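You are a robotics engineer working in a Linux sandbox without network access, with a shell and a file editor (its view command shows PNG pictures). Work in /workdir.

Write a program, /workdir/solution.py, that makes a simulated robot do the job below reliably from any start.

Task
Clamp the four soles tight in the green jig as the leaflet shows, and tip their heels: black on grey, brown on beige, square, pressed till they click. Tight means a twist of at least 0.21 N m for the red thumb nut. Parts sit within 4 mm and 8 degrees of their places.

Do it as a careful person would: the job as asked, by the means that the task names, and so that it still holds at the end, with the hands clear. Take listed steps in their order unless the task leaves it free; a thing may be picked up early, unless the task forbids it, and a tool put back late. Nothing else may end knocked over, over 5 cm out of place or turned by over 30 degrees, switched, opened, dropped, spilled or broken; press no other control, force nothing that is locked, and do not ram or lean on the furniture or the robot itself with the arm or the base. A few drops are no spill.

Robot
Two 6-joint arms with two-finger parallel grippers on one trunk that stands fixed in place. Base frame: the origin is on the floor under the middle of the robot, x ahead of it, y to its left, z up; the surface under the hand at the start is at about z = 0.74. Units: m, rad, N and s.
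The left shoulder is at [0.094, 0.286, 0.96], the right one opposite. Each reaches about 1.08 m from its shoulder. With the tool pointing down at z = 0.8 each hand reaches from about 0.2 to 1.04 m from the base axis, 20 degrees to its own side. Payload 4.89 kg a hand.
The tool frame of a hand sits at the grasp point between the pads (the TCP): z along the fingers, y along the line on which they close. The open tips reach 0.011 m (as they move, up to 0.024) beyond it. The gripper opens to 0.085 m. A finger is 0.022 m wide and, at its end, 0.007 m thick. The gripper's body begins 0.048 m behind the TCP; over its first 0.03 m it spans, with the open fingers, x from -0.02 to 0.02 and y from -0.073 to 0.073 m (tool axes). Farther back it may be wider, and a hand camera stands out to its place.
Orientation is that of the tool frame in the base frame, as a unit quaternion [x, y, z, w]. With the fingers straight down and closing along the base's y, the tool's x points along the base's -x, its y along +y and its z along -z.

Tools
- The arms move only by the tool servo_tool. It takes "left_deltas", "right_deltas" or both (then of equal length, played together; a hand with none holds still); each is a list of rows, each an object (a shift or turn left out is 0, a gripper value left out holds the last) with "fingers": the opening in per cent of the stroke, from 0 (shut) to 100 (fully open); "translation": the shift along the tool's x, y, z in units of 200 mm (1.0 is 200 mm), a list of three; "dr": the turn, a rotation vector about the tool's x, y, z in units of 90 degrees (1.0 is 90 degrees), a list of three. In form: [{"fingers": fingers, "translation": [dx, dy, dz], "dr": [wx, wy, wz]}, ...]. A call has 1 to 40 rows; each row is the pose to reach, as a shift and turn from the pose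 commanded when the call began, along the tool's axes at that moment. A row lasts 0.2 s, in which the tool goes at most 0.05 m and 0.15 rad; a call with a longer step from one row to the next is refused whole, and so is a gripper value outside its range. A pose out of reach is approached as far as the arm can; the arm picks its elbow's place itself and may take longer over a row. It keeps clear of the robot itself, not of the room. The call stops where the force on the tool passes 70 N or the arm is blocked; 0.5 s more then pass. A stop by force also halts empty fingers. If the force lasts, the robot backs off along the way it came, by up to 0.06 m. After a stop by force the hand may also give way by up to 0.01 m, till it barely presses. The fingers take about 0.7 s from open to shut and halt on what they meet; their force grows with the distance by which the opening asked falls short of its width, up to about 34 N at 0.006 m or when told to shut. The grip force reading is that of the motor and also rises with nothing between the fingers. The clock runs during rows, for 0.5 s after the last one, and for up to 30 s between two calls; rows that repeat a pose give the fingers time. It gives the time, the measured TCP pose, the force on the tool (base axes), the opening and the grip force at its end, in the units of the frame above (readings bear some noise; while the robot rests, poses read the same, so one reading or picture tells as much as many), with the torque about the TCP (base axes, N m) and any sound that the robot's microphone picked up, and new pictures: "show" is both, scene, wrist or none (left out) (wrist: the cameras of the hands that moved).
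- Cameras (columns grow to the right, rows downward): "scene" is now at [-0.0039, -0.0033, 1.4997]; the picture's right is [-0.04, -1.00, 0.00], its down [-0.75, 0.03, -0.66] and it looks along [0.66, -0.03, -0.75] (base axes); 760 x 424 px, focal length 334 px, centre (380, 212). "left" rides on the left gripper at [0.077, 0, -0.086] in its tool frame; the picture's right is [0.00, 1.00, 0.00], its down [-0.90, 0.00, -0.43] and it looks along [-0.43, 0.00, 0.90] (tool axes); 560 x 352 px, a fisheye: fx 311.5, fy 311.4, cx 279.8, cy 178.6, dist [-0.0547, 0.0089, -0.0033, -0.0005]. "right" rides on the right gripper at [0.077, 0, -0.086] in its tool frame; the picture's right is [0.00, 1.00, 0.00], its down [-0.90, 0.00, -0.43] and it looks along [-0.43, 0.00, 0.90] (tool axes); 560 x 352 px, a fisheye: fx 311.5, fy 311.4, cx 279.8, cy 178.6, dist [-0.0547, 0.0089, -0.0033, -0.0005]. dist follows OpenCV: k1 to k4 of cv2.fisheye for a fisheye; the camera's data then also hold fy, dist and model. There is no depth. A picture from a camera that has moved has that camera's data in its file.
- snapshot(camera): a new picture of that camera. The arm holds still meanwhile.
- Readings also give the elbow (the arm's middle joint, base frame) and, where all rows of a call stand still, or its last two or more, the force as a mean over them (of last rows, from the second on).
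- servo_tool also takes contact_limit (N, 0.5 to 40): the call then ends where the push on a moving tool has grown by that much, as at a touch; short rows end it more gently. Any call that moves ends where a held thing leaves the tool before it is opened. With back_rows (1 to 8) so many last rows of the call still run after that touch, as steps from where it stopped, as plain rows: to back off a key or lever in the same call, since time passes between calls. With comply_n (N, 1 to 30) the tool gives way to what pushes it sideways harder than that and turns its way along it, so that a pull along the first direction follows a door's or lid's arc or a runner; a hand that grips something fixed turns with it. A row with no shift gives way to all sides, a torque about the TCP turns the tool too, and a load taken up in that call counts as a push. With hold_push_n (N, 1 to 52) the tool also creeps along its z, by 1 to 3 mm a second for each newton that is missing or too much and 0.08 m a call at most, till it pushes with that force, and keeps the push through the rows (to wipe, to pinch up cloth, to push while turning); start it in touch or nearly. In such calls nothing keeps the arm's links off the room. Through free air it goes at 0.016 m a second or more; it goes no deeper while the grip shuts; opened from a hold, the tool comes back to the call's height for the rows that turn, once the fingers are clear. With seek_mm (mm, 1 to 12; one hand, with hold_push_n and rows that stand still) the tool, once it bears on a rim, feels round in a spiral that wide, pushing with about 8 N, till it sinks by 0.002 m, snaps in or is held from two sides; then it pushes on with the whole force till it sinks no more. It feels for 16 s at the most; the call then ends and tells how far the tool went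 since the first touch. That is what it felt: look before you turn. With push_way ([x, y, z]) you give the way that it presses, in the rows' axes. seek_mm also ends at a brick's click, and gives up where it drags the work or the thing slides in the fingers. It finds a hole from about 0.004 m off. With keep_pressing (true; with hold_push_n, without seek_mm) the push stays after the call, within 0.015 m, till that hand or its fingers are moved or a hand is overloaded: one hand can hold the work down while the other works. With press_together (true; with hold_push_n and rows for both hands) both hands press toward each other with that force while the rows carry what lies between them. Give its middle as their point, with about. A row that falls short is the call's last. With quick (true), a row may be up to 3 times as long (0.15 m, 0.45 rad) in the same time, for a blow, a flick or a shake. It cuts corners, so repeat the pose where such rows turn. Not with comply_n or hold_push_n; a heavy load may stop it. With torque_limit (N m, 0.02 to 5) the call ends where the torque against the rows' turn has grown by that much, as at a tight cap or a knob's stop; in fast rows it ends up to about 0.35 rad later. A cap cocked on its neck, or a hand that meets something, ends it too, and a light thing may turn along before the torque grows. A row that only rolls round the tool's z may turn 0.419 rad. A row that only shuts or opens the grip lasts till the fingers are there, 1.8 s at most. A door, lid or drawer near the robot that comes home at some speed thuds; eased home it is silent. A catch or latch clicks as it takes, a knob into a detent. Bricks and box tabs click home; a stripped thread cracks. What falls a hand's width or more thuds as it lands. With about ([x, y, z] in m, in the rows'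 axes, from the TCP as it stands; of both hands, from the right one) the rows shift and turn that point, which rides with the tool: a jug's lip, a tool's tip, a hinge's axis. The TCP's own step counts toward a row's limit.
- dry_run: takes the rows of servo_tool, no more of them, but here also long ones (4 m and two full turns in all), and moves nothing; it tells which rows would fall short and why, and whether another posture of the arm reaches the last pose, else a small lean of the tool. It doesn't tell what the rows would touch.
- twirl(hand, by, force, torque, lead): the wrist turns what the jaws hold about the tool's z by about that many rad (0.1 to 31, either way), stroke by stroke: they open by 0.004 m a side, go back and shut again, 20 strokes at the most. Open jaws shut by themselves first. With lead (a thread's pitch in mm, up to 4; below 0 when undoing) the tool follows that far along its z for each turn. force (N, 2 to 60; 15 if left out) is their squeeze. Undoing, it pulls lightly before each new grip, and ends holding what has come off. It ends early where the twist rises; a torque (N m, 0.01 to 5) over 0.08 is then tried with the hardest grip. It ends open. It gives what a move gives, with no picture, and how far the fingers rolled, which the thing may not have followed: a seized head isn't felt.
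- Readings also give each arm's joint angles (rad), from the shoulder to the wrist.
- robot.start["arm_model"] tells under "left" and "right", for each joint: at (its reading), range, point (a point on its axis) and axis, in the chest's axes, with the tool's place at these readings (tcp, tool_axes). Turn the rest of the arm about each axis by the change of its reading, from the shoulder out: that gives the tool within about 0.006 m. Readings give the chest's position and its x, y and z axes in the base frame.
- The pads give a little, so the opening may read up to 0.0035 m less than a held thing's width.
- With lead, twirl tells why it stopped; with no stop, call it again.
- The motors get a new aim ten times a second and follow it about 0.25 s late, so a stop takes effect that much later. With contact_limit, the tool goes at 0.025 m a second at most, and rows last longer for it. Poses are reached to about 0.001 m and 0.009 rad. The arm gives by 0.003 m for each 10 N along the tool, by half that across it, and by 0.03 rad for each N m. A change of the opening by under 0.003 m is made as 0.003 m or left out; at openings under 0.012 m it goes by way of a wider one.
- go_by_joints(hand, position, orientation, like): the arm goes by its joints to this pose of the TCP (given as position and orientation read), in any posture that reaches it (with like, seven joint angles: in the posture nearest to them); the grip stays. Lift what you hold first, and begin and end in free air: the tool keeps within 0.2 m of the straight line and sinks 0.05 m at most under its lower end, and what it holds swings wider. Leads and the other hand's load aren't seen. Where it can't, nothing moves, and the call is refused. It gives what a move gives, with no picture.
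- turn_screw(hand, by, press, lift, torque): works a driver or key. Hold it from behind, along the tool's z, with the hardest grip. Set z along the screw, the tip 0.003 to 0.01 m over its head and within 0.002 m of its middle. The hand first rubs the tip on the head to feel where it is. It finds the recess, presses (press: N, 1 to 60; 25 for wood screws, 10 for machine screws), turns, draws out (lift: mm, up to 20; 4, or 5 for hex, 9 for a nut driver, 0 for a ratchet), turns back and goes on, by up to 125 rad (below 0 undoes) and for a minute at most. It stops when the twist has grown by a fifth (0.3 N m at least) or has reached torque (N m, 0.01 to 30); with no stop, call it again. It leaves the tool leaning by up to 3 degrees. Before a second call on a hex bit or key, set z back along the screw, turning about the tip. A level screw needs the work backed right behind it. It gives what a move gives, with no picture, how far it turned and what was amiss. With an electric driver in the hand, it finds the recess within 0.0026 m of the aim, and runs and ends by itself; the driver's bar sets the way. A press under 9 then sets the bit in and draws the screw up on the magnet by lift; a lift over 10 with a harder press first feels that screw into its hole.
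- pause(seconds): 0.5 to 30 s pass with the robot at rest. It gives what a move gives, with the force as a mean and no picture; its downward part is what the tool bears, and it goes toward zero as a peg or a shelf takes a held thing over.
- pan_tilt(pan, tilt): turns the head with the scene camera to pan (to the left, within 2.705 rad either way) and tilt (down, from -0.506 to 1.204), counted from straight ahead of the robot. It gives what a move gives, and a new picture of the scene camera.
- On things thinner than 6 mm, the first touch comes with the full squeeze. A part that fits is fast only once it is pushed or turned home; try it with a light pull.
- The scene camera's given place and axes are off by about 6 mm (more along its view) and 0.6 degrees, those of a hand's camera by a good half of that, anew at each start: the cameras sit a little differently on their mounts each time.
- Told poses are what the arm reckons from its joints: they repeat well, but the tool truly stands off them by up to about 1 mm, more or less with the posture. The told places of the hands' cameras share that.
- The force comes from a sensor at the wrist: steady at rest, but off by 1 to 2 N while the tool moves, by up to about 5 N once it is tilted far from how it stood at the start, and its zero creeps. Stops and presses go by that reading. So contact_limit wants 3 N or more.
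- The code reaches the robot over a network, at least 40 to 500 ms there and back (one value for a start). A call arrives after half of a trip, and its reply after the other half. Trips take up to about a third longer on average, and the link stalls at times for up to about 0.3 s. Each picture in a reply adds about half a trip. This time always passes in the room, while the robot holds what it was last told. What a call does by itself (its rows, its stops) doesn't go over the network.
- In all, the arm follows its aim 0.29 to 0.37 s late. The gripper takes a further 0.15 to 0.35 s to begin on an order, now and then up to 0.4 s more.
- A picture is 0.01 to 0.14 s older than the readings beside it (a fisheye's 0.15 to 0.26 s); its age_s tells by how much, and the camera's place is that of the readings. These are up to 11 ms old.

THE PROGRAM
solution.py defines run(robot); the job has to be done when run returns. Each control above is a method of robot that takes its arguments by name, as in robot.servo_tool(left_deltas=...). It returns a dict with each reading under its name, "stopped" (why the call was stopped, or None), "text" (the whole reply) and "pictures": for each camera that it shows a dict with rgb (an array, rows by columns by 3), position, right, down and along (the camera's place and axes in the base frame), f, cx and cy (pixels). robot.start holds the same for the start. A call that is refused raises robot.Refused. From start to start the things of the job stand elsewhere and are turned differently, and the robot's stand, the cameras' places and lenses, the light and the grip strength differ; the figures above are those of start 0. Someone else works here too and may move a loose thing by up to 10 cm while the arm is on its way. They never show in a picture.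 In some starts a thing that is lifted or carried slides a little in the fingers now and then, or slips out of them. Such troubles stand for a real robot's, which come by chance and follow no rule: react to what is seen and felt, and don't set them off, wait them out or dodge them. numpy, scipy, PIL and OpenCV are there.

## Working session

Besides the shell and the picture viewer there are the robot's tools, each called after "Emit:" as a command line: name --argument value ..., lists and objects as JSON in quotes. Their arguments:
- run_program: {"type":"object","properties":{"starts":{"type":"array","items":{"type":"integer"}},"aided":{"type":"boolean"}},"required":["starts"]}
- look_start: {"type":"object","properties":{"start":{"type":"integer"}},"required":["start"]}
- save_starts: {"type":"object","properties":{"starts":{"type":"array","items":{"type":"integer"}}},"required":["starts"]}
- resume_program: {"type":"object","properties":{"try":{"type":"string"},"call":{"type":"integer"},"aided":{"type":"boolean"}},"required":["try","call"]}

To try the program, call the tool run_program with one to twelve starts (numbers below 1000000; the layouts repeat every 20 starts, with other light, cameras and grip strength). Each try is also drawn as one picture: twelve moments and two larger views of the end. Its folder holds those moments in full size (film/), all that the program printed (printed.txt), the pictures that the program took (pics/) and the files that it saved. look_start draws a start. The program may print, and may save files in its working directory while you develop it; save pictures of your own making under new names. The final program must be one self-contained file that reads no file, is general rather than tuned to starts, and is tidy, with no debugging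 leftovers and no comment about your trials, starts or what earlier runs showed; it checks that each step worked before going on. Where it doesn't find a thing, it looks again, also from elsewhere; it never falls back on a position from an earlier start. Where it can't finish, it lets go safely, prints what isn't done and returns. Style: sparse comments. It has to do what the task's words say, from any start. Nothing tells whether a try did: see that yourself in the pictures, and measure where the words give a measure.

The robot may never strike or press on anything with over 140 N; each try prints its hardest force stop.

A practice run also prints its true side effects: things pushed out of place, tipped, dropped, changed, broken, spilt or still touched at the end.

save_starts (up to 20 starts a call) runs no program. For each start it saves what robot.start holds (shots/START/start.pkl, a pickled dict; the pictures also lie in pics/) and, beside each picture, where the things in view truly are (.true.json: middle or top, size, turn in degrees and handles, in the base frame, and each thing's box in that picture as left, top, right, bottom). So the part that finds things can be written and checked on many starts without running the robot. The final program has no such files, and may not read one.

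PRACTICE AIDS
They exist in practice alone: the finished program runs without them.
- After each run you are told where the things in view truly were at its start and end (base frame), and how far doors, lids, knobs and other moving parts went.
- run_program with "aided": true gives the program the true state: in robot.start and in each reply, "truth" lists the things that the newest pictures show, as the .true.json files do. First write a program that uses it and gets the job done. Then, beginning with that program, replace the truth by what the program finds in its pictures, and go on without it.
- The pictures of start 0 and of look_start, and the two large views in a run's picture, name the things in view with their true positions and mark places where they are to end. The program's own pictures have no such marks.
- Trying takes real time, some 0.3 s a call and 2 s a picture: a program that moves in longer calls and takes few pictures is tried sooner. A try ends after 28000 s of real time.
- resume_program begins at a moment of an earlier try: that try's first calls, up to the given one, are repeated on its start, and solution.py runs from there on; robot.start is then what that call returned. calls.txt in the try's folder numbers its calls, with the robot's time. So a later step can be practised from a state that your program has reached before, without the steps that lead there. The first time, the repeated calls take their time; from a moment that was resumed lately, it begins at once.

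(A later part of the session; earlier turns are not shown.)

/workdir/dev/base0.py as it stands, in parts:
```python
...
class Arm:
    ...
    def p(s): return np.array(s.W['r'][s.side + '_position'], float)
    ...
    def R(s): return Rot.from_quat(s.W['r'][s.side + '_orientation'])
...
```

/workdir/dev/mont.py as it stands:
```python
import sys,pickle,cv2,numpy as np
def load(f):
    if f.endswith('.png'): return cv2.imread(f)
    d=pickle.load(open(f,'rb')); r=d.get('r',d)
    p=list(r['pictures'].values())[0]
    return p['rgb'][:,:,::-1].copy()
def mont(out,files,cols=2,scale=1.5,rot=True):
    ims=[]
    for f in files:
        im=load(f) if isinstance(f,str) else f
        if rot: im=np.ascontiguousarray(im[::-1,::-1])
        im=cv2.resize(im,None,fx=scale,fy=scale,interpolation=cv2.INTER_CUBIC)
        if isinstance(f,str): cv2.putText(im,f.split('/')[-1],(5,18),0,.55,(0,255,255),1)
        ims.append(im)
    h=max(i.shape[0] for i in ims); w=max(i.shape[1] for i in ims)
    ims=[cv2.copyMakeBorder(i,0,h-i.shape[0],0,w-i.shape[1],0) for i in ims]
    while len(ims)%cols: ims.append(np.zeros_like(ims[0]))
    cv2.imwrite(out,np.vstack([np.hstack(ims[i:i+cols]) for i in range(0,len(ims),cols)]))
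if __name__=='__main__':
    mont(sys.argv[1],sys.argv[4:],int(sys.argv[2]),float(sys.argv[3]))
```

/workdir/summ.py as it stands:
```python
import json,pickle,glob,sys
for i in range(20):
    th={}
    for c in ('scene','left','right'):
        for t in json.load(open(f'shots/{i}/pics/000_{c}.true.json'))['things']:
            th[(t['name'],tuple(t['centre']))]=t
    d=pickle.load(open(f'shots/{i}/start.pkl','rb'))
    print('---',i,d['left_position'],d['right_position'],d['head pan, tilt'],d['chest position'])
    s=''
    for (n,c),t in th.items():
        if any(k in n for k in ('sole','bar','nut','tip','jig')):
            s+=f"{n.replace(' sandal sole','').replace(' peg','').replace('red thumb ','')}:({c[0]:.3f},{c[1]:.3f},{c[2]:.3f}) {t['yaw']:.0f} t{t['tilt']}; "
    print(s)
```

View /workdir/v/a.png

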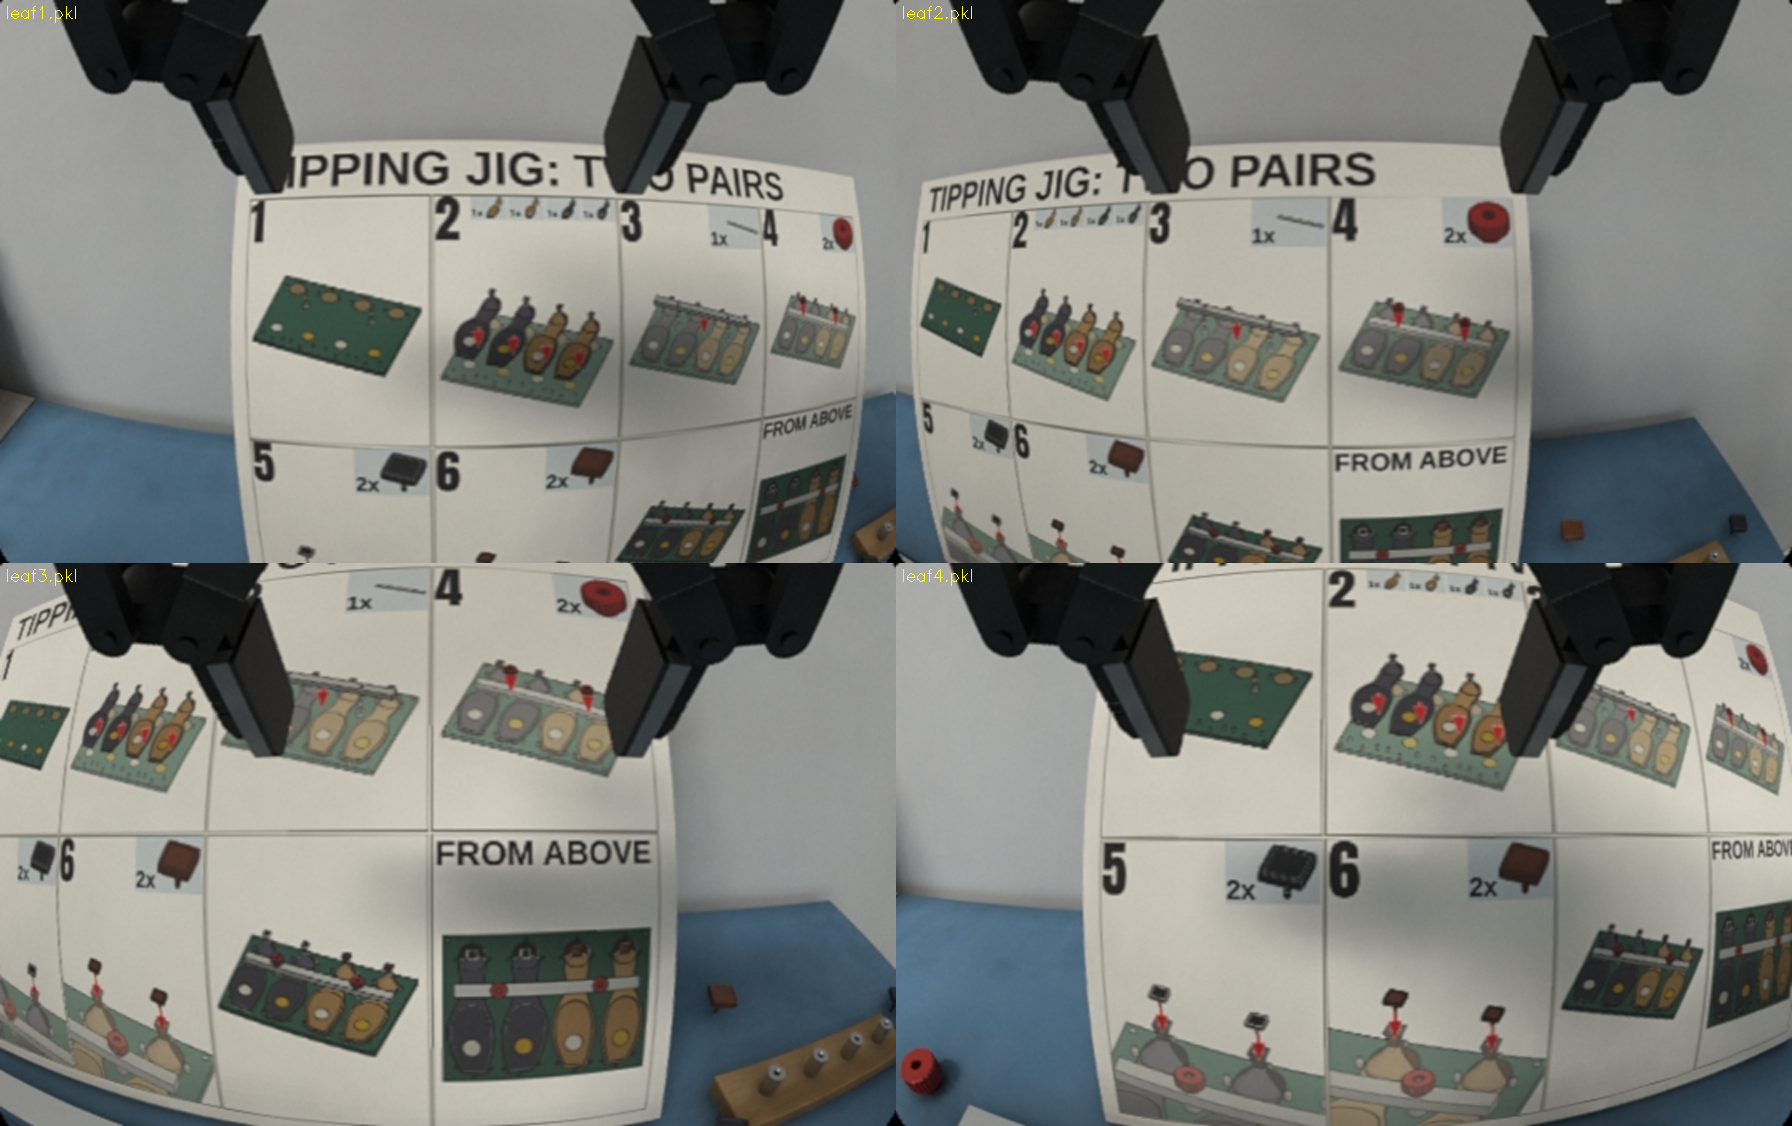

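View /workdir/v/b.png

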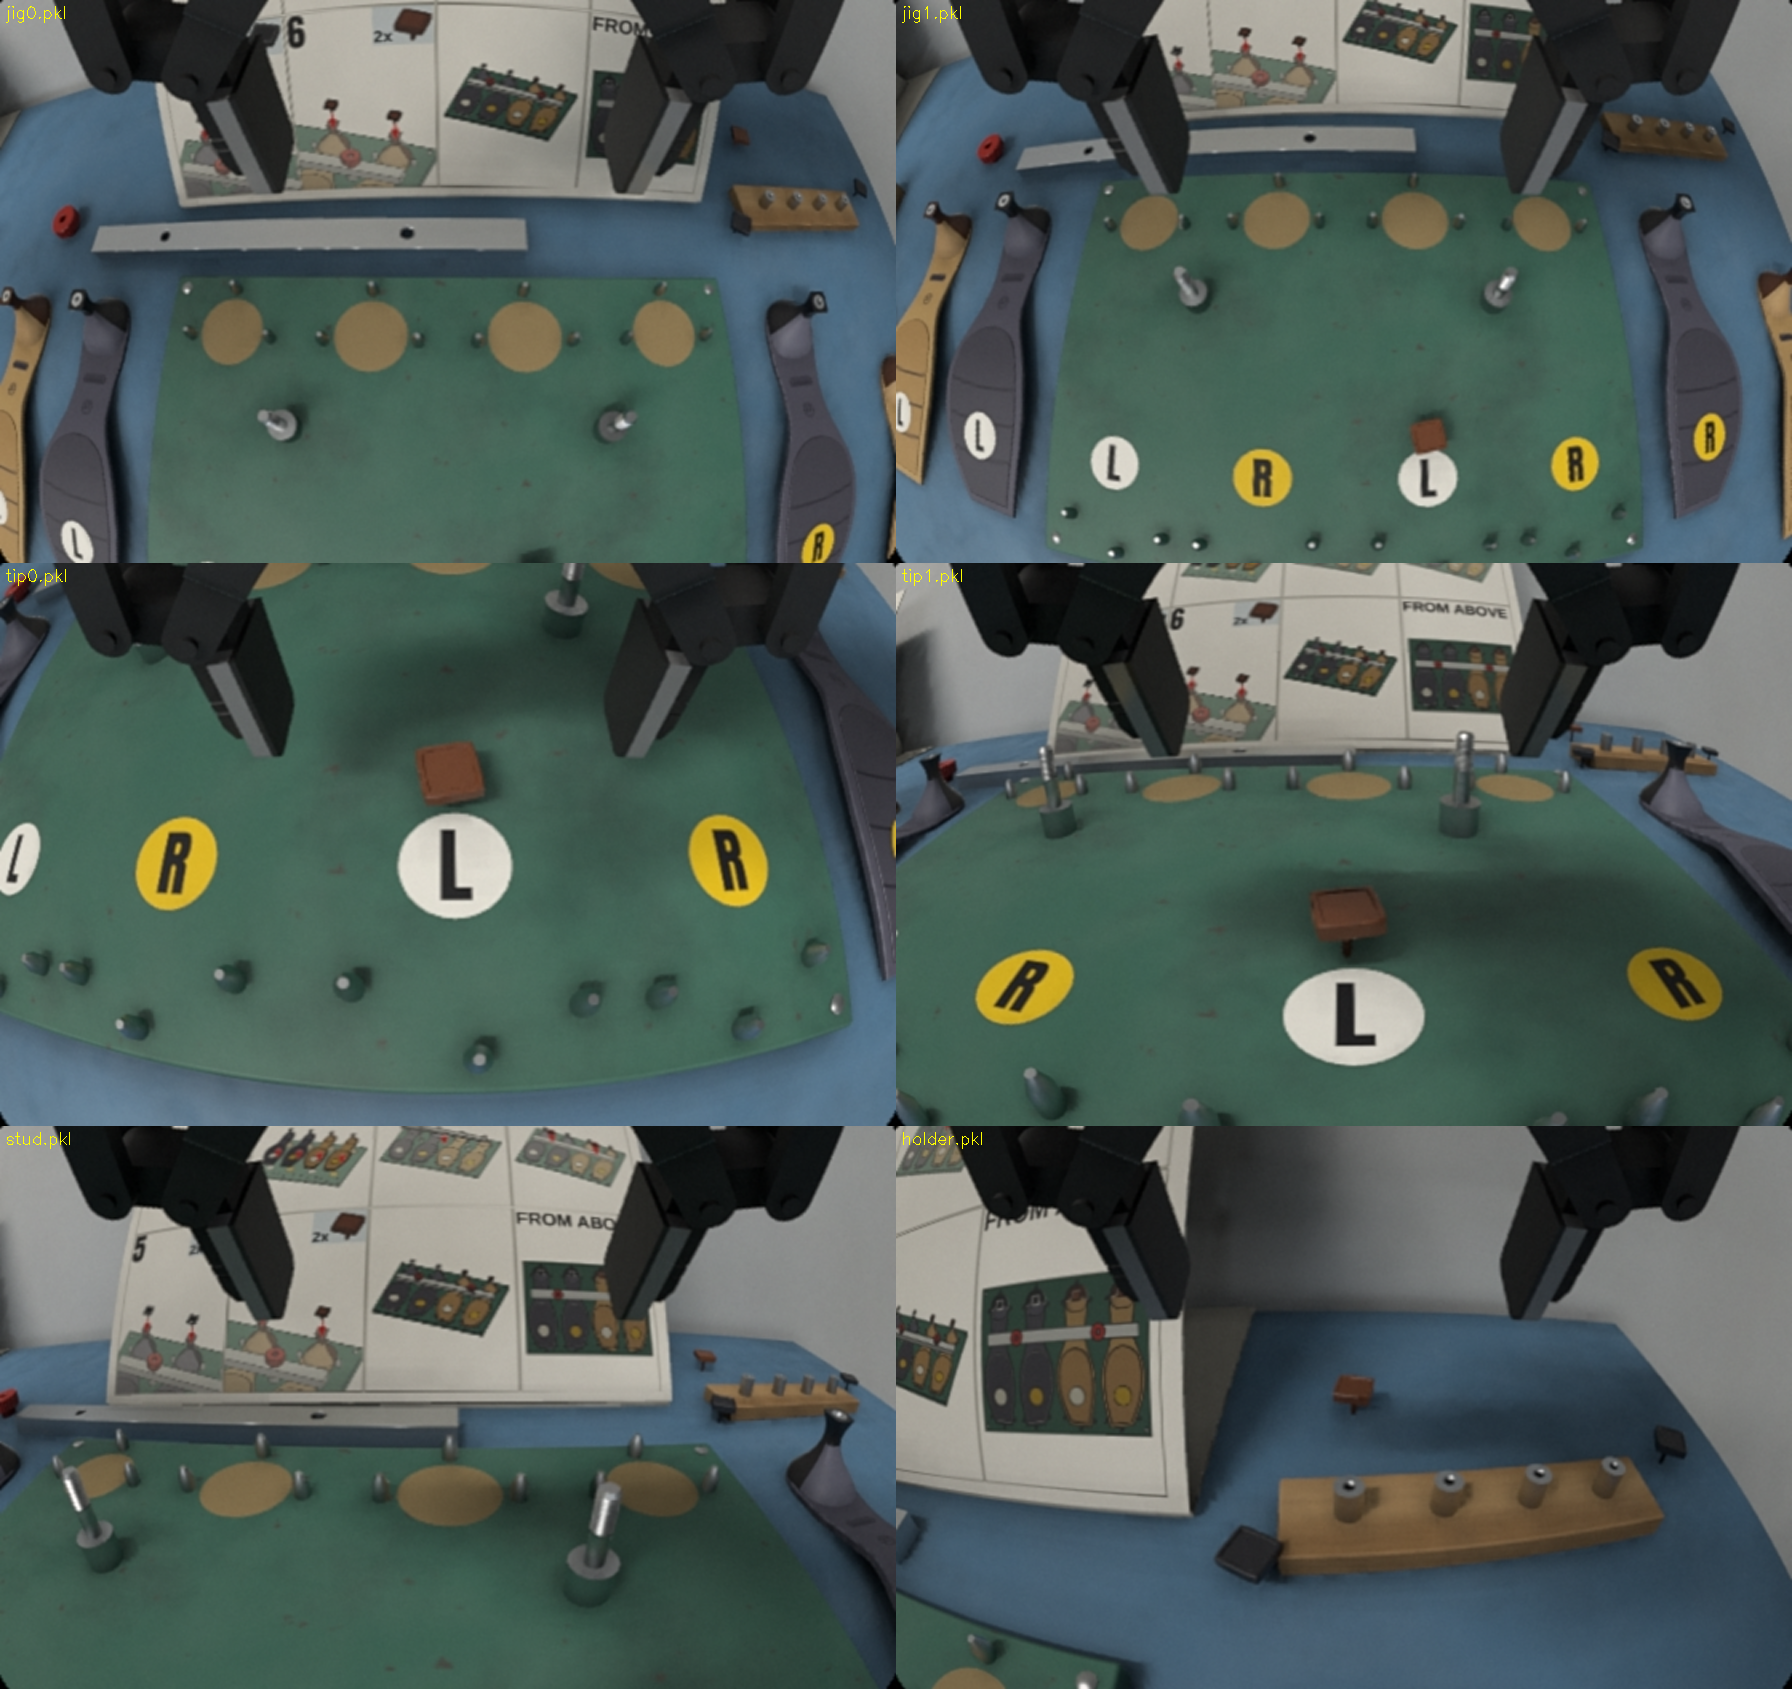

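View /workdir/v/c.png

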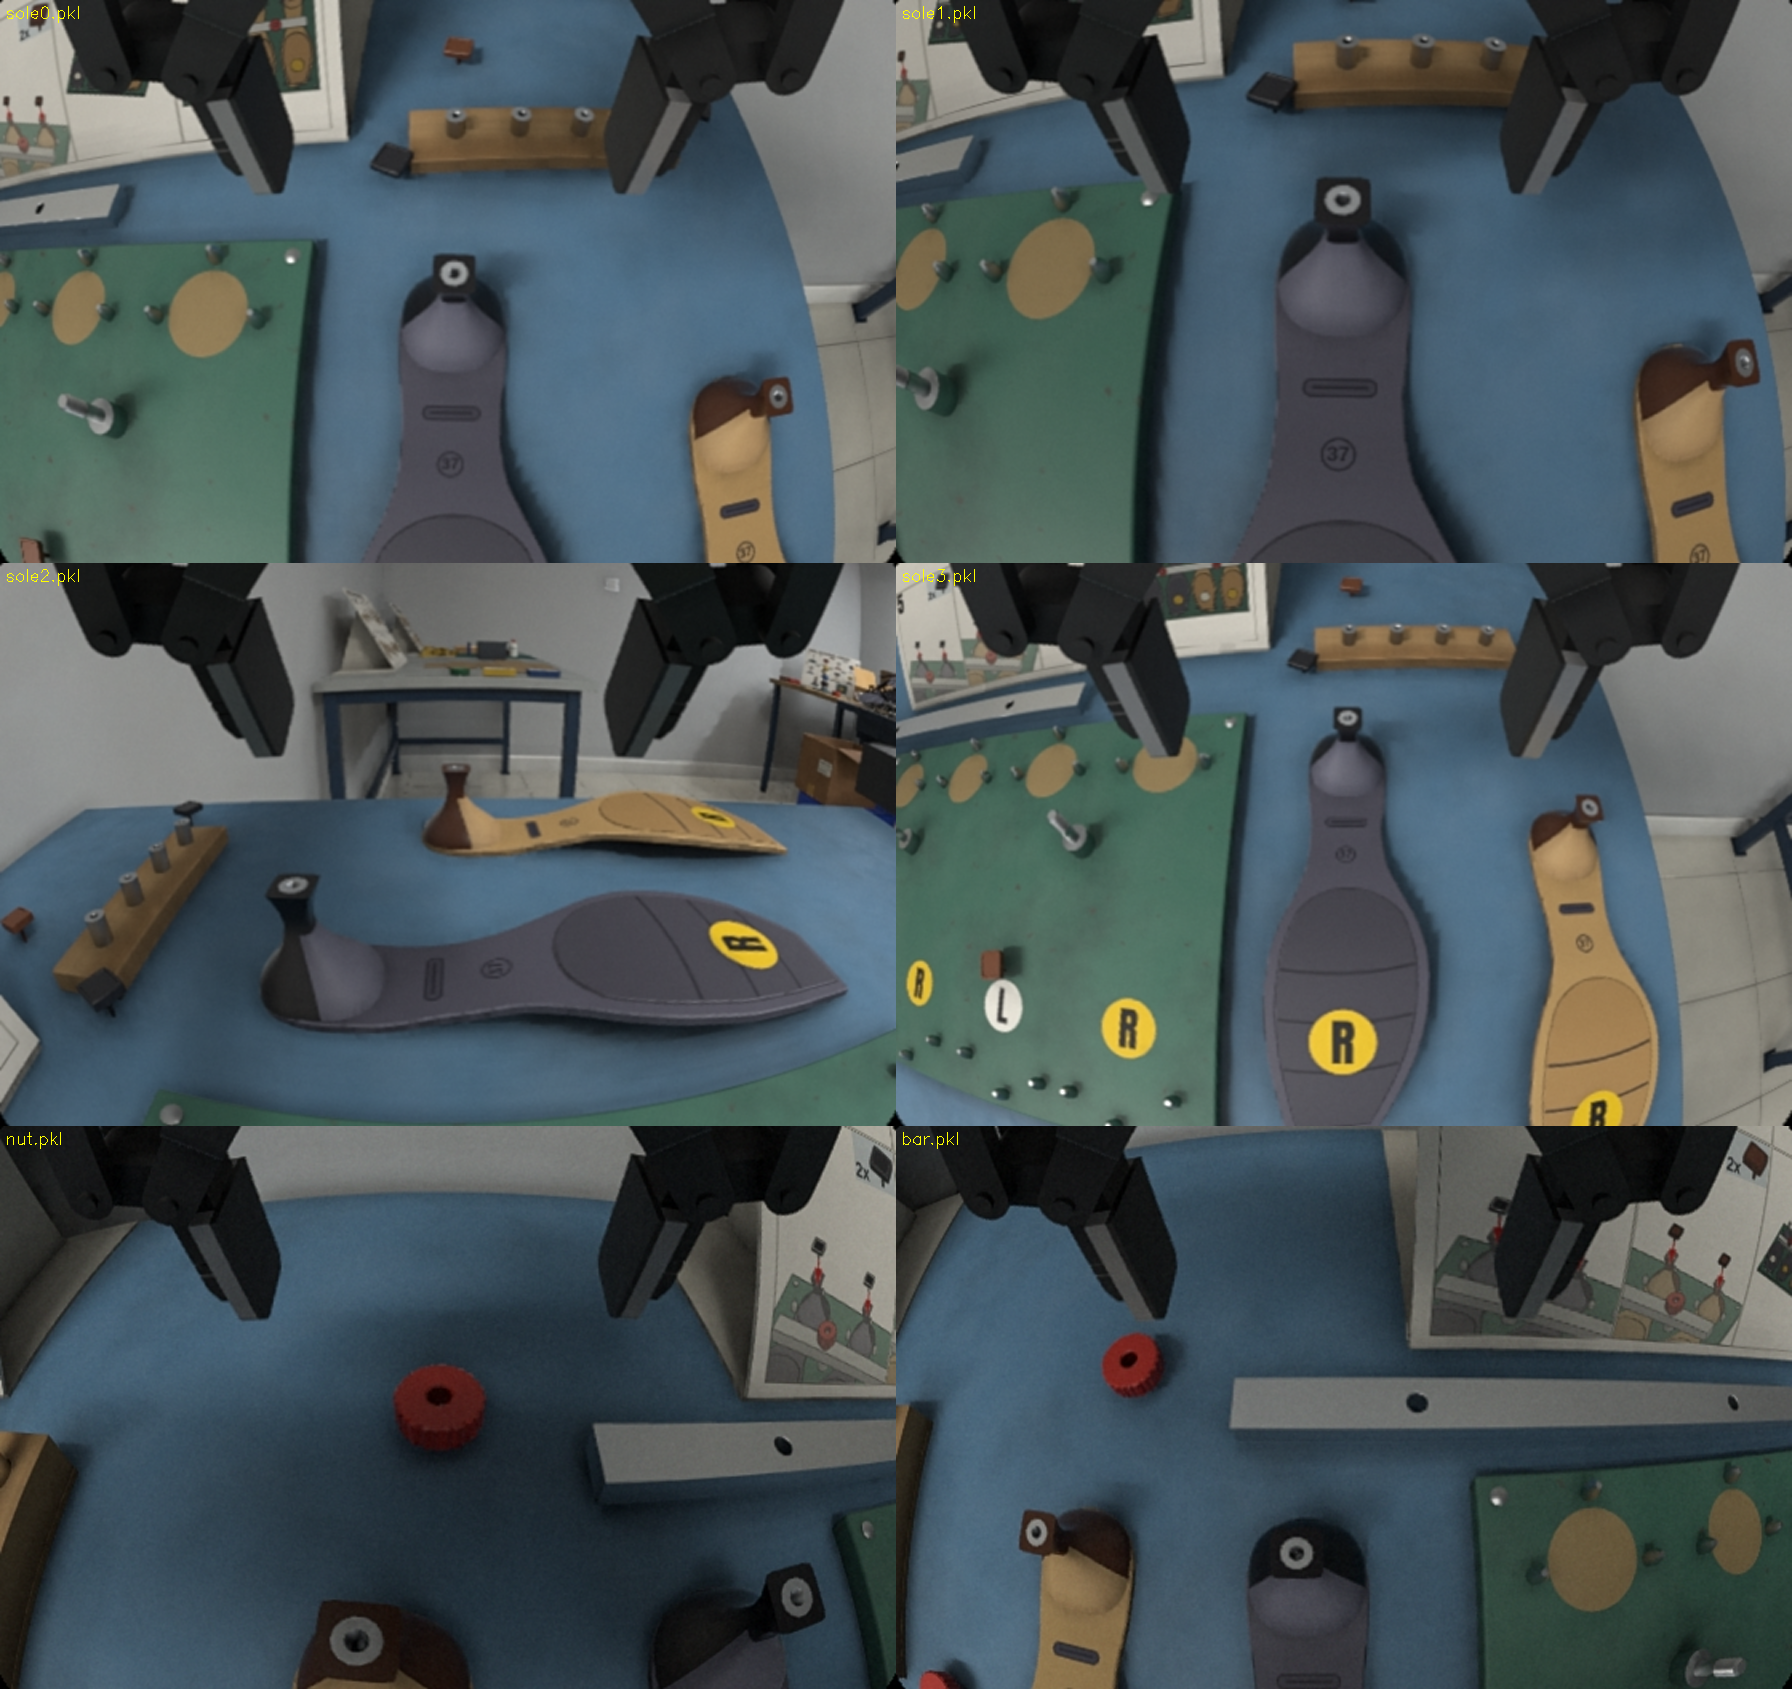

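```bash
cd /workdir
cat > dev/cam0.py <<'E'
import numpy as np, cv2, pickle
from scipy.spatial.transform import Rotation as Rot
class Cam:
    def __init__(s, pic, corr=None):
        s.rgb = pic['rgb']; s.pic=pic
        M = np.array([pic['right'], pic['down'], pic['along']], float).T
        u,_,vt=np.linalg.svd(M); s.R0=u@vt; s.p0=np.array(pic['position'],float)
        s.fx, s.fy, s.cx, s.cy = pic['f'], pic.get('fy', pic['f']), pic['cx'], pic['cy']
        s.k = pic.get('dist'); s.set(corr)
    def set(s, corr):
        if corr is None: corr=np.zeros(6)
        s.p = s.p0 + s.R0 @ corr[:3]; s.R = s.R0 @ Rot.from_rotvec(corr[3:6]).as_matrix(); return s
    def project(s, P):
        q = (np.asarray(P,float) - s.p) @ s.R
        r = np.hypot(q[...,0], q[...,1]) + 1e-12
        if s.k is None: m = 1/q[...,2]
        else:
            t = np.arctan2(r, q[...,2]); t2=t*t; k=s.k
            m = t*(1+t2*(k[0]+t2*(k[1]+t2*(k[2]+t2*k[3]))))/r
        return np.stack([s.cx+s.fx*m*q[...,0], s.cy+s.fy*m*q[...,1]], -1)
    def ray(s, uv):
        uv=np.asarray(uv,float); x=(uv[...,0]-s.cx)/s.fx; y=(uv[...,1]-s.cy)/s.fy
        if s.k is None: d=np.stack([x,y,np.ones_like(x)],-1)
        else:
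            td=np.hypot(x,y)+1e-12; t=td.copy(); k=s.k
            for _ in range(8):
                t2=t*t; t=td/(1+t2*(k[0]+t2*(k[1]+t2*(k[2]+t2*k[3]))))
            d=np.stack([np.sin(t)*x/td,np.sin(t)*y/td,np.cos(t)],-1)
        d=d/np.linalg.norm(d,axis=-1,keepdims=True)
        return d@s.R.T
    def hit(s, uv, z):
        d=s.ray(uv); return s.p+d*((z-s.p[2])/d[...,2])[...,None]
    def ortho(s, c, size, z, res, interp=cv2.INTER_CUBIC):
        # rows: -x, cols: -y
        nx,ny=int(size[0]/res)|1,int(size[1]/res)|1
        X=c[0]-(np.arange(nx)-nx//2)*res; Y=c[1]-(np.arange(ny)-ny//2)*res
        P=np.stack(np.broadcast_arrays(X[:,None],Y[None,:],z),-1)
        uv=s.project(P).astype(np.float32)
        return cv2.remap(s.rgb,uv[...,0],uv[...,1],interp),P
def loadcam(f,corr=None):
    d=pickle.load(open(f,'rb')); r=d.get('r',d)
    return Cam(list(r['pictures'].values())[0],corr)
def tri(cams,uvs):
    A=np.zeros((3,3));b=np.zeros(3)
    for c,uv in zip(cams,uvs):
        d=c.ray(uv);M=np.eye(3)-np.outer(d,d);A+=M;b+=M@c.p
    P=np.linalg.solve(A,b)
    return P,[np.round(c.project(P)-uv,1) for c,uv in zip(cams,uvs)]
E
cat > t1.py <<'E'
import sys; sys.path.insert(0,'dev')
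from cam0 import *
D='runs/002_start0/'
ims=[]
for n in ['jig0','jig1']:
    c=loadcam(D+n+'.pkl'); print(c.pic['position'],c.pic['right'],c.pic['down'])
    im,P=c.ortho((0.66,0),(0.44,0.46),0.752,0.0005)
    im=im[:,:,::-1].copy()
    for x in np.arange(0.45,0.88,0.05):
        r=int(round((0.66-x)/0.0005+im.shape[0]//2)); cv2.line(im,(0,r),(im.shape[1],r),(0,0,255),1); cv2.putText(im,f'{x:.2f}',(0,r),0,.5,(0,0,255))
    for y in np.arange(-0.2,0.21,0.05):
        r=int(round((0-y)/0.0005+im.shape[1]//2)); cv2.line(im,(r,0),(r,im.shape[0]),(0,0,255),1); cv2.putText(im,f'{y:.2f}',(r,15),0,.5,(0,0,255))
    ims.append(im)
cv2.imwrite('v/a.png',np.hstack(ims))
E
python3 t1.py
```

```text
[ 0.6228 -0.0019  1.0354] [-3.5e-03  1.0e+00 -6.0e-04] [0.8999 0.0034 0.436 ]
[ 5.4340e-01 -6.0000e-04  1.0364e+00] [-2.6e-03  1.0e+00 -2.0e-04] [0.9038 0.0024 0.4279]
```

View /workdir/v/a.png

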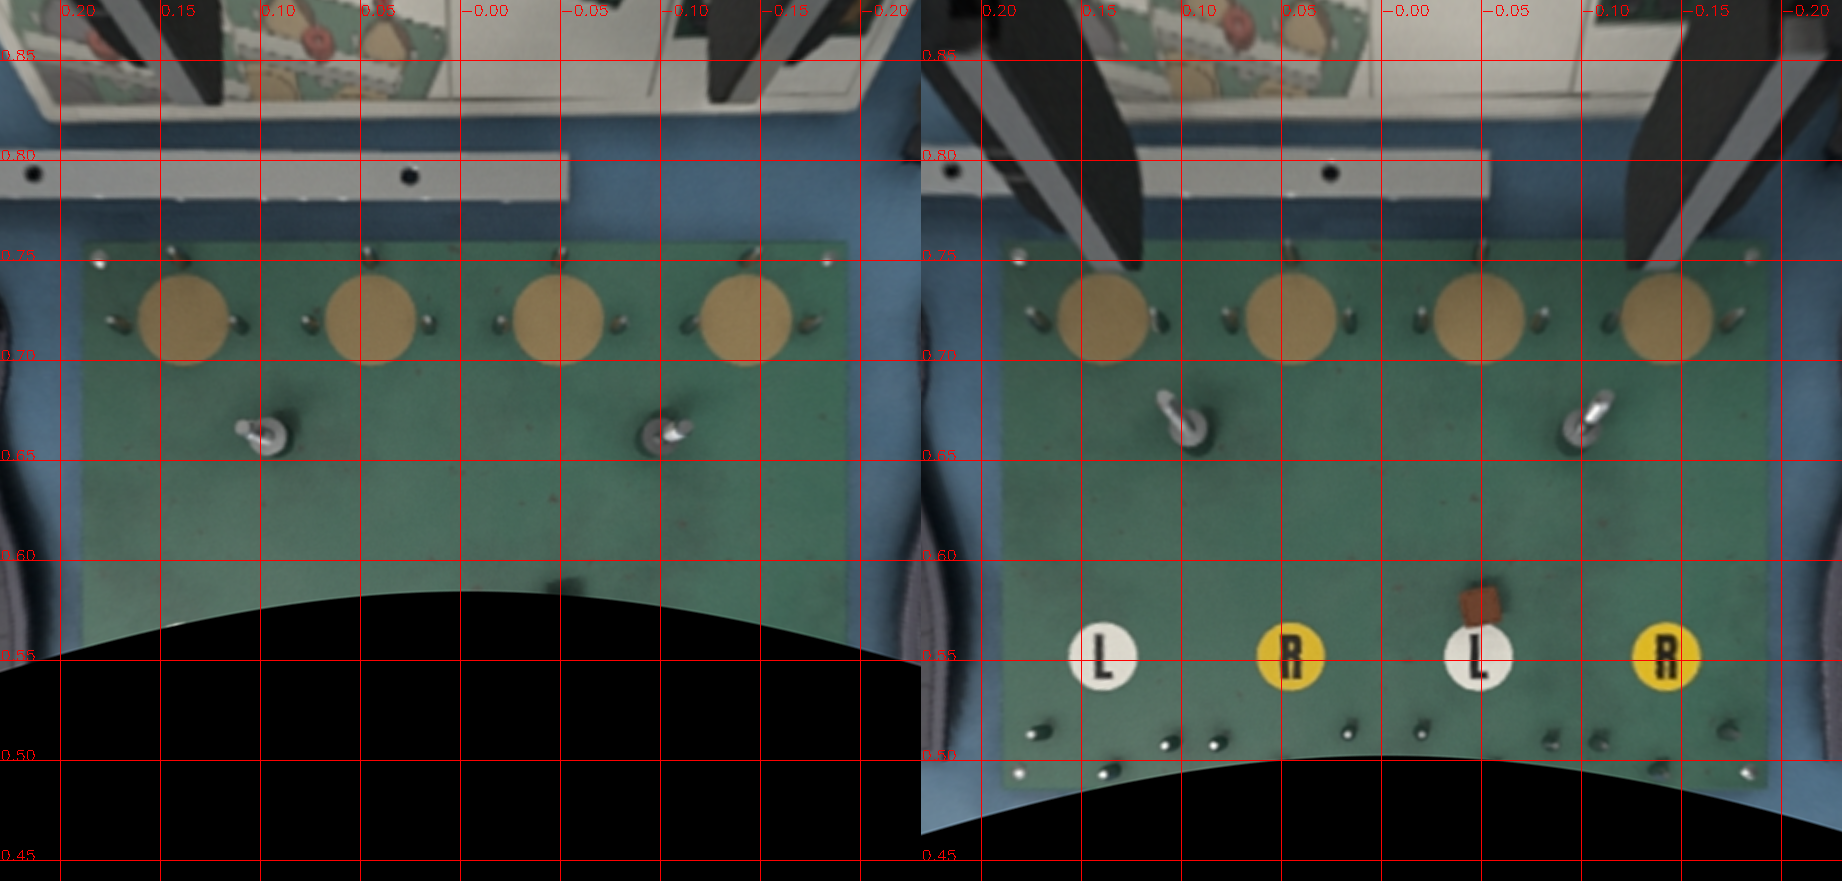

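```bash
cd /workdir; cat > dev/base0.py <<'E'
import math, pickle, json
import numpy as np, cv2
from scipy.spatial.transform import Rotation as Rot, Slerp

DOWN = Rot.from_quat([0, 1, 0, 0])
def down(yaw=0., pitch=0., roll=0.):
    return Rot.from_euler('z', yaw) * Rot.from_euler('y', -pitch) * Rot.from_euler('x', roll) * DOWN

class Arm:
    def __init__(s, robot, side, W):
        s.robot, s.side, s.W = robot, side, W
        s.sync()
    def sync(s): s.cp, s.cR = s.p, s.R
    @property
    def p(s): return np.array(s.W['r'][s.side + '_position'], float)
    @property
    def R(s): return Rot.from_quat(s.W['r'][s.side + '_orientation'])
    @property
    def F(s): return np.array(s.W['r'][s.side + '_contact_force'], float)
    @property
    def T(s): return np.array(s.W['r'][s.side + '_wrist_torque'], float)
    @property
    def w(s): return s.W['r'][s.side + '_gripper_width']
    def rows(s, p, R, step=0.045, fingers=None):
        p0, R0 = s.cp, s.cR
        d = R0.inv().apply(np.asarray(p) - p0); w = (R0.inv() * R).as_rotvec()
        n = max(1, math.ceil(np.linalg.norm(d) / step), math.ceil(np.linalg.norm(w) / 0.14))
        out = []
        for i in range(1, n + 1):
            r = {'translation': (d * i / n / 0.2).tolist(), 'dr': (w * i / n / (math.pi / 2)).tolist()}
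            if fingers is not None: r['fingers'] = fingers
            out.append(r)
        return out
    def log(s, what):
        r = s.W['r']
        extra = [l for l in r['text'].split('\n') if not l.startswith(('left_', 'right_', 'chest', 'head', 't:', 'left joints', 'right joints'))]
        print(s.side[0], what, 'p', np.round(s.p, 4), 'err', np.round((s.p - s.cp) * 1000, 1), 'rot', np.round((s.R * s.cR.inv()).as_rotvec(), 3), 't', r['t'], 'F', s.F, 'T', s.T, 'w', s.w, 'g', r[s.side+'_grasp_force'], r['stopped'] or '', extra or '')
    def servo(s, rows, **k):
        r = s.robot.servo_tool(**{s.side + '_deltas': rows}, **k)
        s.W['r'] = r
        return r
    def move(s, p, R=None, step=0.045, fingers=None, **k):
        R = s.cR if R is None else R
        r = s.servo(s.rows(p, R, step, fingers), **k)
        s.cp, s.cR = np.array(p, float), R
        s.log('move')
        if r['stopped'] or 'hold_push_n' in k: s.sync()
        return r
    def by(s, d, **k): return s.move(s.cp + np.array(d), **k)
    def grip(s, w):
        r = s.servo([{'fingers': min(100, w / 0.085 * 100)}]); s.log('grip'); return r
    def snap(s, name):
        r = s.robot.snapshot(camera=s.side)
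        pickle.dump({'r': r, 'p': s.p, 'q': s.R.as_quat(), 'w': s.w}, open(name + '.pkl', 'wb'))
        return r
E
cat dev/base0.py > solution.py; cat >> solution.py <<'E'

def run(robot):
    W = {'r': robot.start}
    L, R = Arm(robot, 'left', W), Arm(robot, 'right', W)
    for A, sg in ((R, -1), (L, 1)):
        n = 0
        views = [([0.60, 0, 0.98], down()), ([0.56, 0.08, 0.9], down()), ([0.56, -0.08, 0.9], down()),
                 ([0.70, 0.09, 0.86], down()), ([0.70, -0.09, 0.86], down()),
                 ([0.64, 0.0, 0.93], down(-sg * 0.8)), ([0.64, 0.0, 0.93], down(-sg * 1.57)), ([0.64, 0.0, 0.93], down(0)), ([0.64, 0.0, 0.93], down(sg * 0.8)), ([0.64, 0.0, 0.93], down(sg * 1.57)),
                 ([0.64, 0.0, 0.93], down(0)),
                 ([0.62, 0.0, 0.9], down(0, -0.4)), ([0.55, 0.0, 0.88], down(0, 0.5)), ([0.66, 0.094, 0.84], down(0, 0.7)), ([0.66, -0.094, 0.84], down(0, 0.7)),
                 ([0.52, 0.094, 0.80], down(0, 0.6)), ([0.52, -0.094, 0.80], down(0, 0.6))]
        for p, Rr in views:
            A.move(p, Rr); A.snap(f'cal_{A.side}{n:02d}'); n += 1
        A.move([0.6, sg*0.1, 0.9], down())
        for k in range(3):
            A.by([0, 0, 0]); 
        for k in range(4):
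            A.by([0.0003, 0.0003, -0.0003])
        A.move([0.6, sg * 0.4, 1.0], down())
    R.move([0.78, -0.17, 0.88], down(1.57, 0.6)); R.snap('leafside')
    R.move([0.6, -0.3, 1.0], down())
    for w in (0.06, 0.04, 0.03, 0.018, 0):
        R.grip(w); R.snap(f'fing{int(w*1000)}')
    R.grip(0.085)
    R.move([0.55, -0.08, 0.95], down(1.0, 1.1))
    L.move([0.6, 0.1, 0.95], down(-0.57)); R.snap('other85')
    for w in (0.04, 0.024, 0):
        L.grip(w); R.snap(f'other{int(w*1000)}')
E
```

```text
(no output)
```

Emit:
run_program --starts '[0]' --aided true

```text
start 0: the program ran to its end; ended at 135 s after 109 calls; force stops 0; side effects: none; picture: runs/003_start0/film.png
truly, at the start (base frame, m): left grey sandal sole middle [0.618, 0.263, 0.763], turned -178.0 degrees; right grey sandal sole middle [0.618, -0.263, 0.763], turned 179.0 degrees; left beige sandal sole middle [0.618, 0.369, 0.763], turned 179.0 degrees; right beige sandal sole middle [0.561, -0.402, 0.763], turned 180.0 degrees; clamp bar middle [0.792, 0.123, 0.747], turned 90.0 degrees; red thumb nut middle [0.814, 0.35, 0.749], turned -23.0 degrees; red thumb nut middle [0.628, 0.453, 0.749], turned 167.0 degrees; black peg tip middle [0.806, -0.231, 0.748], turned 64.0 degrees; black peg tip middle [0.862, -0.427, 0.748], turned -114.0 degrees; brown peg tip middle [0.904, -0.268, 0.748], turned -102.0 degrees; brown peg tip middle [0.571, -0.046, 0.76], turned 11.0 degrees; tip holder middle [0.832, -0.319, 0.753], turned -86.0 degrees; water coupling middle [0.645, 0.525, 0.772], turned 90.0 degrees; seat core middle [0.55, 0.525, 0.748], turned -90.0 degrees; copper sprue bush middle [0.7, 0.525, 0.762], turned -90.0 degrees; cavity block middle [0.55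, 0.602, 0.766], turned -90.0 degrees
truly, at the end (base frame, m): left grey sandal sole middle [0.618, 0.263, 0.763], turned -178.0 degrees; right grey sandal sole middle [0.618, -0.263, 0.763], turned 179.0 degrees; left beige sandal sole middle [0.618, 0.369, 0.763], turned 179.0 degrees; right beige sandal sole middle [0.561, -0.402, 0.763], turned 180.0 degrees; clamp bar middle [0.792, 0.123, 0.747], turned 90.0 degrees; red thumb nut middle [0.814, 0.35, 0.749], turned -23.0 degrees; red thumb nut middle [0.628, 0.453, 0.749], turned 167.0 degrees; black peg tip middle [0.806, -0.231, 0.748], turned 64.0 degrees; black peg tip middle [0.862, -0.427, 0.748], turned -114.0 degrees; brown peg tip middle [0.571, -0.046, 0.76], turned 11.0 degrees; tipping leaflet middle [0.924, 0.009, 0.873], turned -89.0 degrees; tip holder middle [0.832, -0.319, 0.753], turned -86.0 degrees
 -0.002  0.002] t 101.2 F [ 0.2  0.1 -0.1] T [-0.01  0.03 -0.01] w 0.0853 g 0.0  
l move p [0.6007 0.0995 0.899 ] err [ 0.1 -1.1 -0.4] rot [-0.002 -0.002  0.002] t 102.1 F [ 0.2  0.1 -0.5] T [-0.04  0.06  0.  ] w 0.0853 g 0.0  
l move p [0.6006 0.0995 0.8991] err [-0.3 -1.4 -0. ] rot [-0.002 -0.002  0.002] t 103.0 F [-0.1 -0.2 -0.2] T [ 0.    0.   -0.01] w 0.0853 g 0.0  
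l move p [0.6007 0.1007 0.899 ] err [-0.5 -0.5  0.2] rot [-0.002 -0.002  0.002] t 103.9 F [ 0.2 -0.2  0. ] T [ 0.02  0.04 -0.01] w 0.0853 g 0.0  
l move p [0.5998 0.3998 0.9999] err [-0.2 -0.2 -0.1] rot [-0.004 -0.002  0.002] t 106.3 F [ 0.3 -0.2 -0.1] T [ 0.05  0.05 -0.02] w 0.0853 g 0.1  
r move p [ 0.7794 -0.1706  0.8795] err [-0.6 -0.6 -0.5] rot [ 0.    -0.     0.002] t 110.2 F [-0.5 -1.2  0.1] T [ 0.14 -0.01 -0.02] w 0.0853 g 0.0  
r move p [ 0.6003 -0.3     1.0001] err [0.3 0.  0.1] rot [0.004 0.    0.   ] t 114.4 F [-0.6 -0.9  0.7] T [ 0.12 -0.08  0.  ] w 0.0853 g 0.1  
r grip p [ 0.6003 -0.2999  1.    ] err [0.3 0.1 0. ] rot [0.004 0.    0.   ] t 115.9 F [-0.5 -0.8  0.4] T [ 0.11 -0.09  0.  ] w 0.0605 g 0.0  
r grip p [ 0.6003 -0.2999  1.    ] err [0.3 0.1 0. ] rot [0.004 0.    0.   ] t 117.7 F [-0.6 -0.8  0.7] T [ 0.1  -0.09 -0.01] w 0.0403 g 0.1  
r grip p [ 0.6003 -0.2999  1.    ] err [0.3 0.1 0. ] rot [0.004 0.    0.   ] t 119.2 F [-0.7 -0.9  0.9] T [ 0.11 -0.11  0.  ] w 0.0304 g 0.0  
r grip p [ 0.6003 -0.2999  1.    ] err [0.3 0.1 0. ] rot [0.004 0.    0.   ] t 120.7 F [-0.4 -0.9  0.7] T [ 0.12 -0.06  0.01] w 0.0183 g 0.0  
r grip p [ 0.6003 -0.2999  1.    ] err [0.3 0.1 0. ] rot [0.004 0.    0.   ] t 122.4 F [-0.4 -0.6  0.7] T [ 0.07 -0.06 -0.01] w 0.0 g 25.3  
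r grip p [ 0.6003 -0.2999  1.    ] err [0.3 0.1 0. ] rot [0.004 0.    0.   ] t 124.5 F [-0.2 -0.7  0.8] T [ 0.1  -0.04  0.  ] w 0.0849 g 0.1  
r move p [ 0.5498 -0.0796  0.9495] err [-0.2  0.4 -0.5] rot [-0.001  0.004 -0.001] t 127.6 F [ 0.3 -2.6 -0.4] T [0.19 0.04 0.21] w 0.0849 g 0.0  
l move p [0.6    0.0984 0.9501] err [ 0.  -1.6  0.1] rot [-0.002  0.001  0.002] t 129.7 F [ 0.   0.2 -0.4] T [-0.04  0.02  0.01] w 0.0853 g 0.0  
l grip p [0.5999 0.0991 0.9497] err [-0.1 -0.9 -0.3] rot [0. 0. 0.] t 131.5 F [-0.1 -0.1 -0.4] T [0.02 0.01 0.  ] w 0.0403 g 0.1  
l grip p [0.5999 0.0991 0.9497] err [-0.1 -0.9 -0.3] rot [0. 0. 0.] t 133.0 F [-0.3 -0.2 -0.5] T [ 0.03 -0.01  0.  ] w 0.0245 g 0.1  
l grip p [0.5999 0.0991 0.9497] err [-0.1 -0.9 -0.3] rot [0. 0. 0.] t 134.5 F [ 0.  -0.1 -0.1] T [0.01 0.02 0.  ] w 0.0 g 24.5
```

```bash
cd /workdir; cut -c1-90 runs/003_start0/printed.txt | head -52; cd runs/003_start0; python3 ../../dev/mont.py ../../v/a.png 3 1.1 leafside.pkl other85.pkl other24.pkl fing60.pkl fing30.pkl fing0.pkl cal_right13.pkl cal_right15.pkl cal_right06.pkl
```

```text
r move p [5.999e-01 4.000e-04 9.802e-01] err [-0.1  0.4  0.2] rot [-0.004  0.     0.   ] t
r move p [0.5595 0.0801 0.9   ] err [-0.5  0.1  0. ] rot [-0.004  0.     0.   ] t 3.4 F [ 
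r move p [ 0.5597 -0.0797  0.8999] err [-0.3  0.3 -0.1] rot [0. 0. 0.] t 6.0 F [-0.7 -0.3 
r move p [0.7    0.0893 0.8599] err [ 0.  -0.7 -0.1] rot [0. 0. 0.] t 8.7 F [-0.2 -0.3  0.
r move p [ 0.6993 -0.0887  0.8594] err [-0.7  1.3 -0.6] rot [0. 0. 0.] t 11.3 F [-0.6 -0.5
r move p [ 6.399e-01 -1.000e-04  9.298e-01] err [-0.1 -0.1 -0.2] rot [-0.001  0.002  0.001
r move p [ 0.6398 -0.      0.9297] err [-0.2 -0.  -0.3] rot [0.    0.003 0.002] t 16.4 F [
r move p [6.403e-01 1.000e-04 9.299e-01] err [ 0.3  0.1 -0.1] rot [-0.002  0.002  0.   ] t
r move p [6.403e-01 1.000e-04 9.298e-01] err [ 0.3  0.1 -0.2] rot [-0.002  0.001  0.003] t
r move p [6.403e-01 2.000e-04 9.297e-01] err [ 0.3  0.2 -0.3] rot [-0.     0.003  0.002] t
r move p [6.401e-01 2.000e-04 9.297e-01] err [ 0.1  0.2 -0.3] rot [-0.002  0.002  0.002] t
r move p [6.194e-01 1.000e-04 9.008e-01] err [-0.6  0.1  0.8] rot [ 0.002 -0.003  0.002] t
r move p [5.498e-01 3.000e-04 8.801e-01] err [-0.2  0.3  0.1] rot [-0.     0.001  0.002] t
r move p [0.6603 0.0932 0.8395] err [ 0.3 -0.8 -0.5] rot [-0.001  0.002  0.002] t 33.1 F [
r move p [ 0.6601 -0.0946  0.84  ] err [ 0.1 -0.6  0. ] rot [ 0.001 -0.002  0.004] t 35.0 
r move p [0.5196 0.0944 0.8   ] err [-0.4  0.4  0. ] rot [-0.003  0.001  0.003] t 37.1 F [
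r move p [ 0.5198 -0.0943  0.8004] err [-0.2 -0.3  0.4] rot [0.003 0.003 0.005] t 39.0 F [
r move p [ 0.6004 -0.0999  0.9   ] err [0.4 0.1 0. ] rot [ 0.002  0.    -0.002] t 41.0 F [
r move p [ 0.6006 -0.1001  0.8995] err [ 0.6 -0.1 -0.5] rot [ 0.002  0.    -0.002] t 41.9 
r move p [ 0.6005 -0.1001  0.8995] err [ 0.5 -0.1 -0.5] rot [ 0.002  0.    -0.002] t 42.8 
r move p [ 0.6005 -0.1001  0.8995] err [ 0.5 -0.1 -0.5] rot [ 0.002  0.    -0.002] t 43.8 
r move p [ 0.6005 -0.1001  0.8995] err [ 0.2 -0.4 -0.2] rot [ 0.002  0.    -0.002] t 44.7 
r move p [ 0.6005 -0.1001  0.8995] err [-0.1 -0.7  0.1] rot [ 0.002  0.    -0.002] t 45.6 
r move p [ 0.6007 -0.0993  0.8995] err [-0.2 -0.2  0.4] rot [ 0.002  0.    -0.002] t 46.5 
r move p [ 0.6015 -0.0993  0.8986] err [ 0.3 -0.5 -0.2] rot [ 0.002  0.    -0.002] t 47.4 
r move p [ 0.6004 -0.4     1.0004] err [0.4 0.  0.4] rot [ 0.002  0.    -0.002] t 50.6 F [
l move p [5.996e-01 6.000e-04 9.810e-01] err [-0.4  0.6  1. ] rot [0. 0. 0.] t 54.2 F [ 0.
l move p [0.5596 0.0796 0.9002] err [-0.4 -0.4  0.2] rot [0. 0. 0.] t 56.5 F [ 0.  -0.2  0
l move p [ 0.5597 -0.0789  0.9003] err [-0.3  1.1  0.3] rot [0. 0. 0.] t 59.1 F [-0.3 -0.3
l move p [0.6995 0.0889 0.8603] err [-0.5 -1.1  0.3] rot [0. 0. 0.] t 61.9 F [0.3 0.3 0. ]
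l move p [ 0.7002 -0.0893  0.86  ] err [0.2 0.7 0. ] rot [0. 0. 0.] t 64.4 F [ 0.  -0.3 -0
l move p [ 6.399e-01 -6.000e-04  9.304e-01] err [-0.1 -0.6  0.4] rot [-0.     0.004 -0.001
l move p [ 6.397e-01 -7.000e-04  9.307e-01] err [-0.3 -0.7  0.7] rot [-0.001 -0.001 -0.004
l move p [ 6.396e-01 -8.000e-04  9.305e-01] err [-0.4 -0.8  0.5] rot [ 0.002 -0.002  0.004
l move p [ 6.396e-01 -9.000e-04  9.305e-01] err [-0.4 -0.9  0.5] rot [0.004 0.002 0.001] t
l move p [ 0.6396 -0.001   0.9305] err [-0.4 -1.   0.5] rot [0.001 0.004 0.001] t 77.1 F [
l move p [ 0.6394 -0.0012  0.9303] err [-0.6 -1.2  0.3] rot [ 0.002 -0.002  0.   ] t 80.4 
l move p [ 6.19e-01 -1.00e-04  9.01e-01] err [-1.  -0.1  1. ] rot [ 0.002 -0.003 -0.   ] t
l move p [ 5.495e-01 -4.000e-04  8.803e-01] err [-0.5 -0.4  0.3] rot [ 0.002 -0.003 -0.001
l move p [0.6596 0.0938 0.841 ] err [-0.4 -0.2  1. ] rot [ 0.001  0.006 -0.004] t 86.0 F [
l move p [ 0.6603 -0.0933  0.8406] err [0.3 0.7 0.6] rot [ 0.003  0.004 -0.001] t 88.8 F [
l move p [0.5199 0.0935 0.8005] err [-0.1 -0.5  0.5] rot [-0.001 -0.001 -0.003] t 91.8 F [
l move p [ 0.5196 -0.0942  0.8   ] err [-0.4 -0.2  0. ] rot [-0.001 -0.001 -0.003] t 94.5 
l move p [0.5999 0.0996 0.9002] err [-0.1 -0.4  0.2] rot [-0.002 -0.002  0.002] t 97.5 F [
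l move p [0.6    0.0996 0.9003] err [ 0.  -0.4  0.3] rot [-0.002 -0.002  0.002] t 98.4 F [
l move p [0.6    0.0997 0.9003] err [ 0.  -0.3  0.3] rot [-0.002 -0.002  0.002] t 99.3 F [
l move p [0.6    0.0996 0.9003] err [ 0.  -0.4  0.3] rot [-0.002 -0.002  0.002] t 100.3 F 
l move p [0.6    0.0996 0.9003] err [-0.3 -0.7  0.6] rot [-0.002 -0.002  0.002] t 101.2 F 
l move p [0.6007 0.0995 0.899 ] err [ 0.1 -1.1 -0.4] rot [-0.002 -0.002  0.002] t 102.1 F 
l move p [0.6006 0.0995 0.8991] err [-0.3 -1.4 -0. ] rot [-0.002 -0.002  0.002] t 103.0 F 
l move p [0.6007 0.1007 0.899 ] err [-0.5 -0.5  0.2] rot [-0.002 -0.002  0.002] t 103.9 F 
l move p [0.5998 0.3998 0.9999] err [-0.2 -0.2 -0.1] rot [-0.004 -0.002  0.002] t 106.3 F 
```

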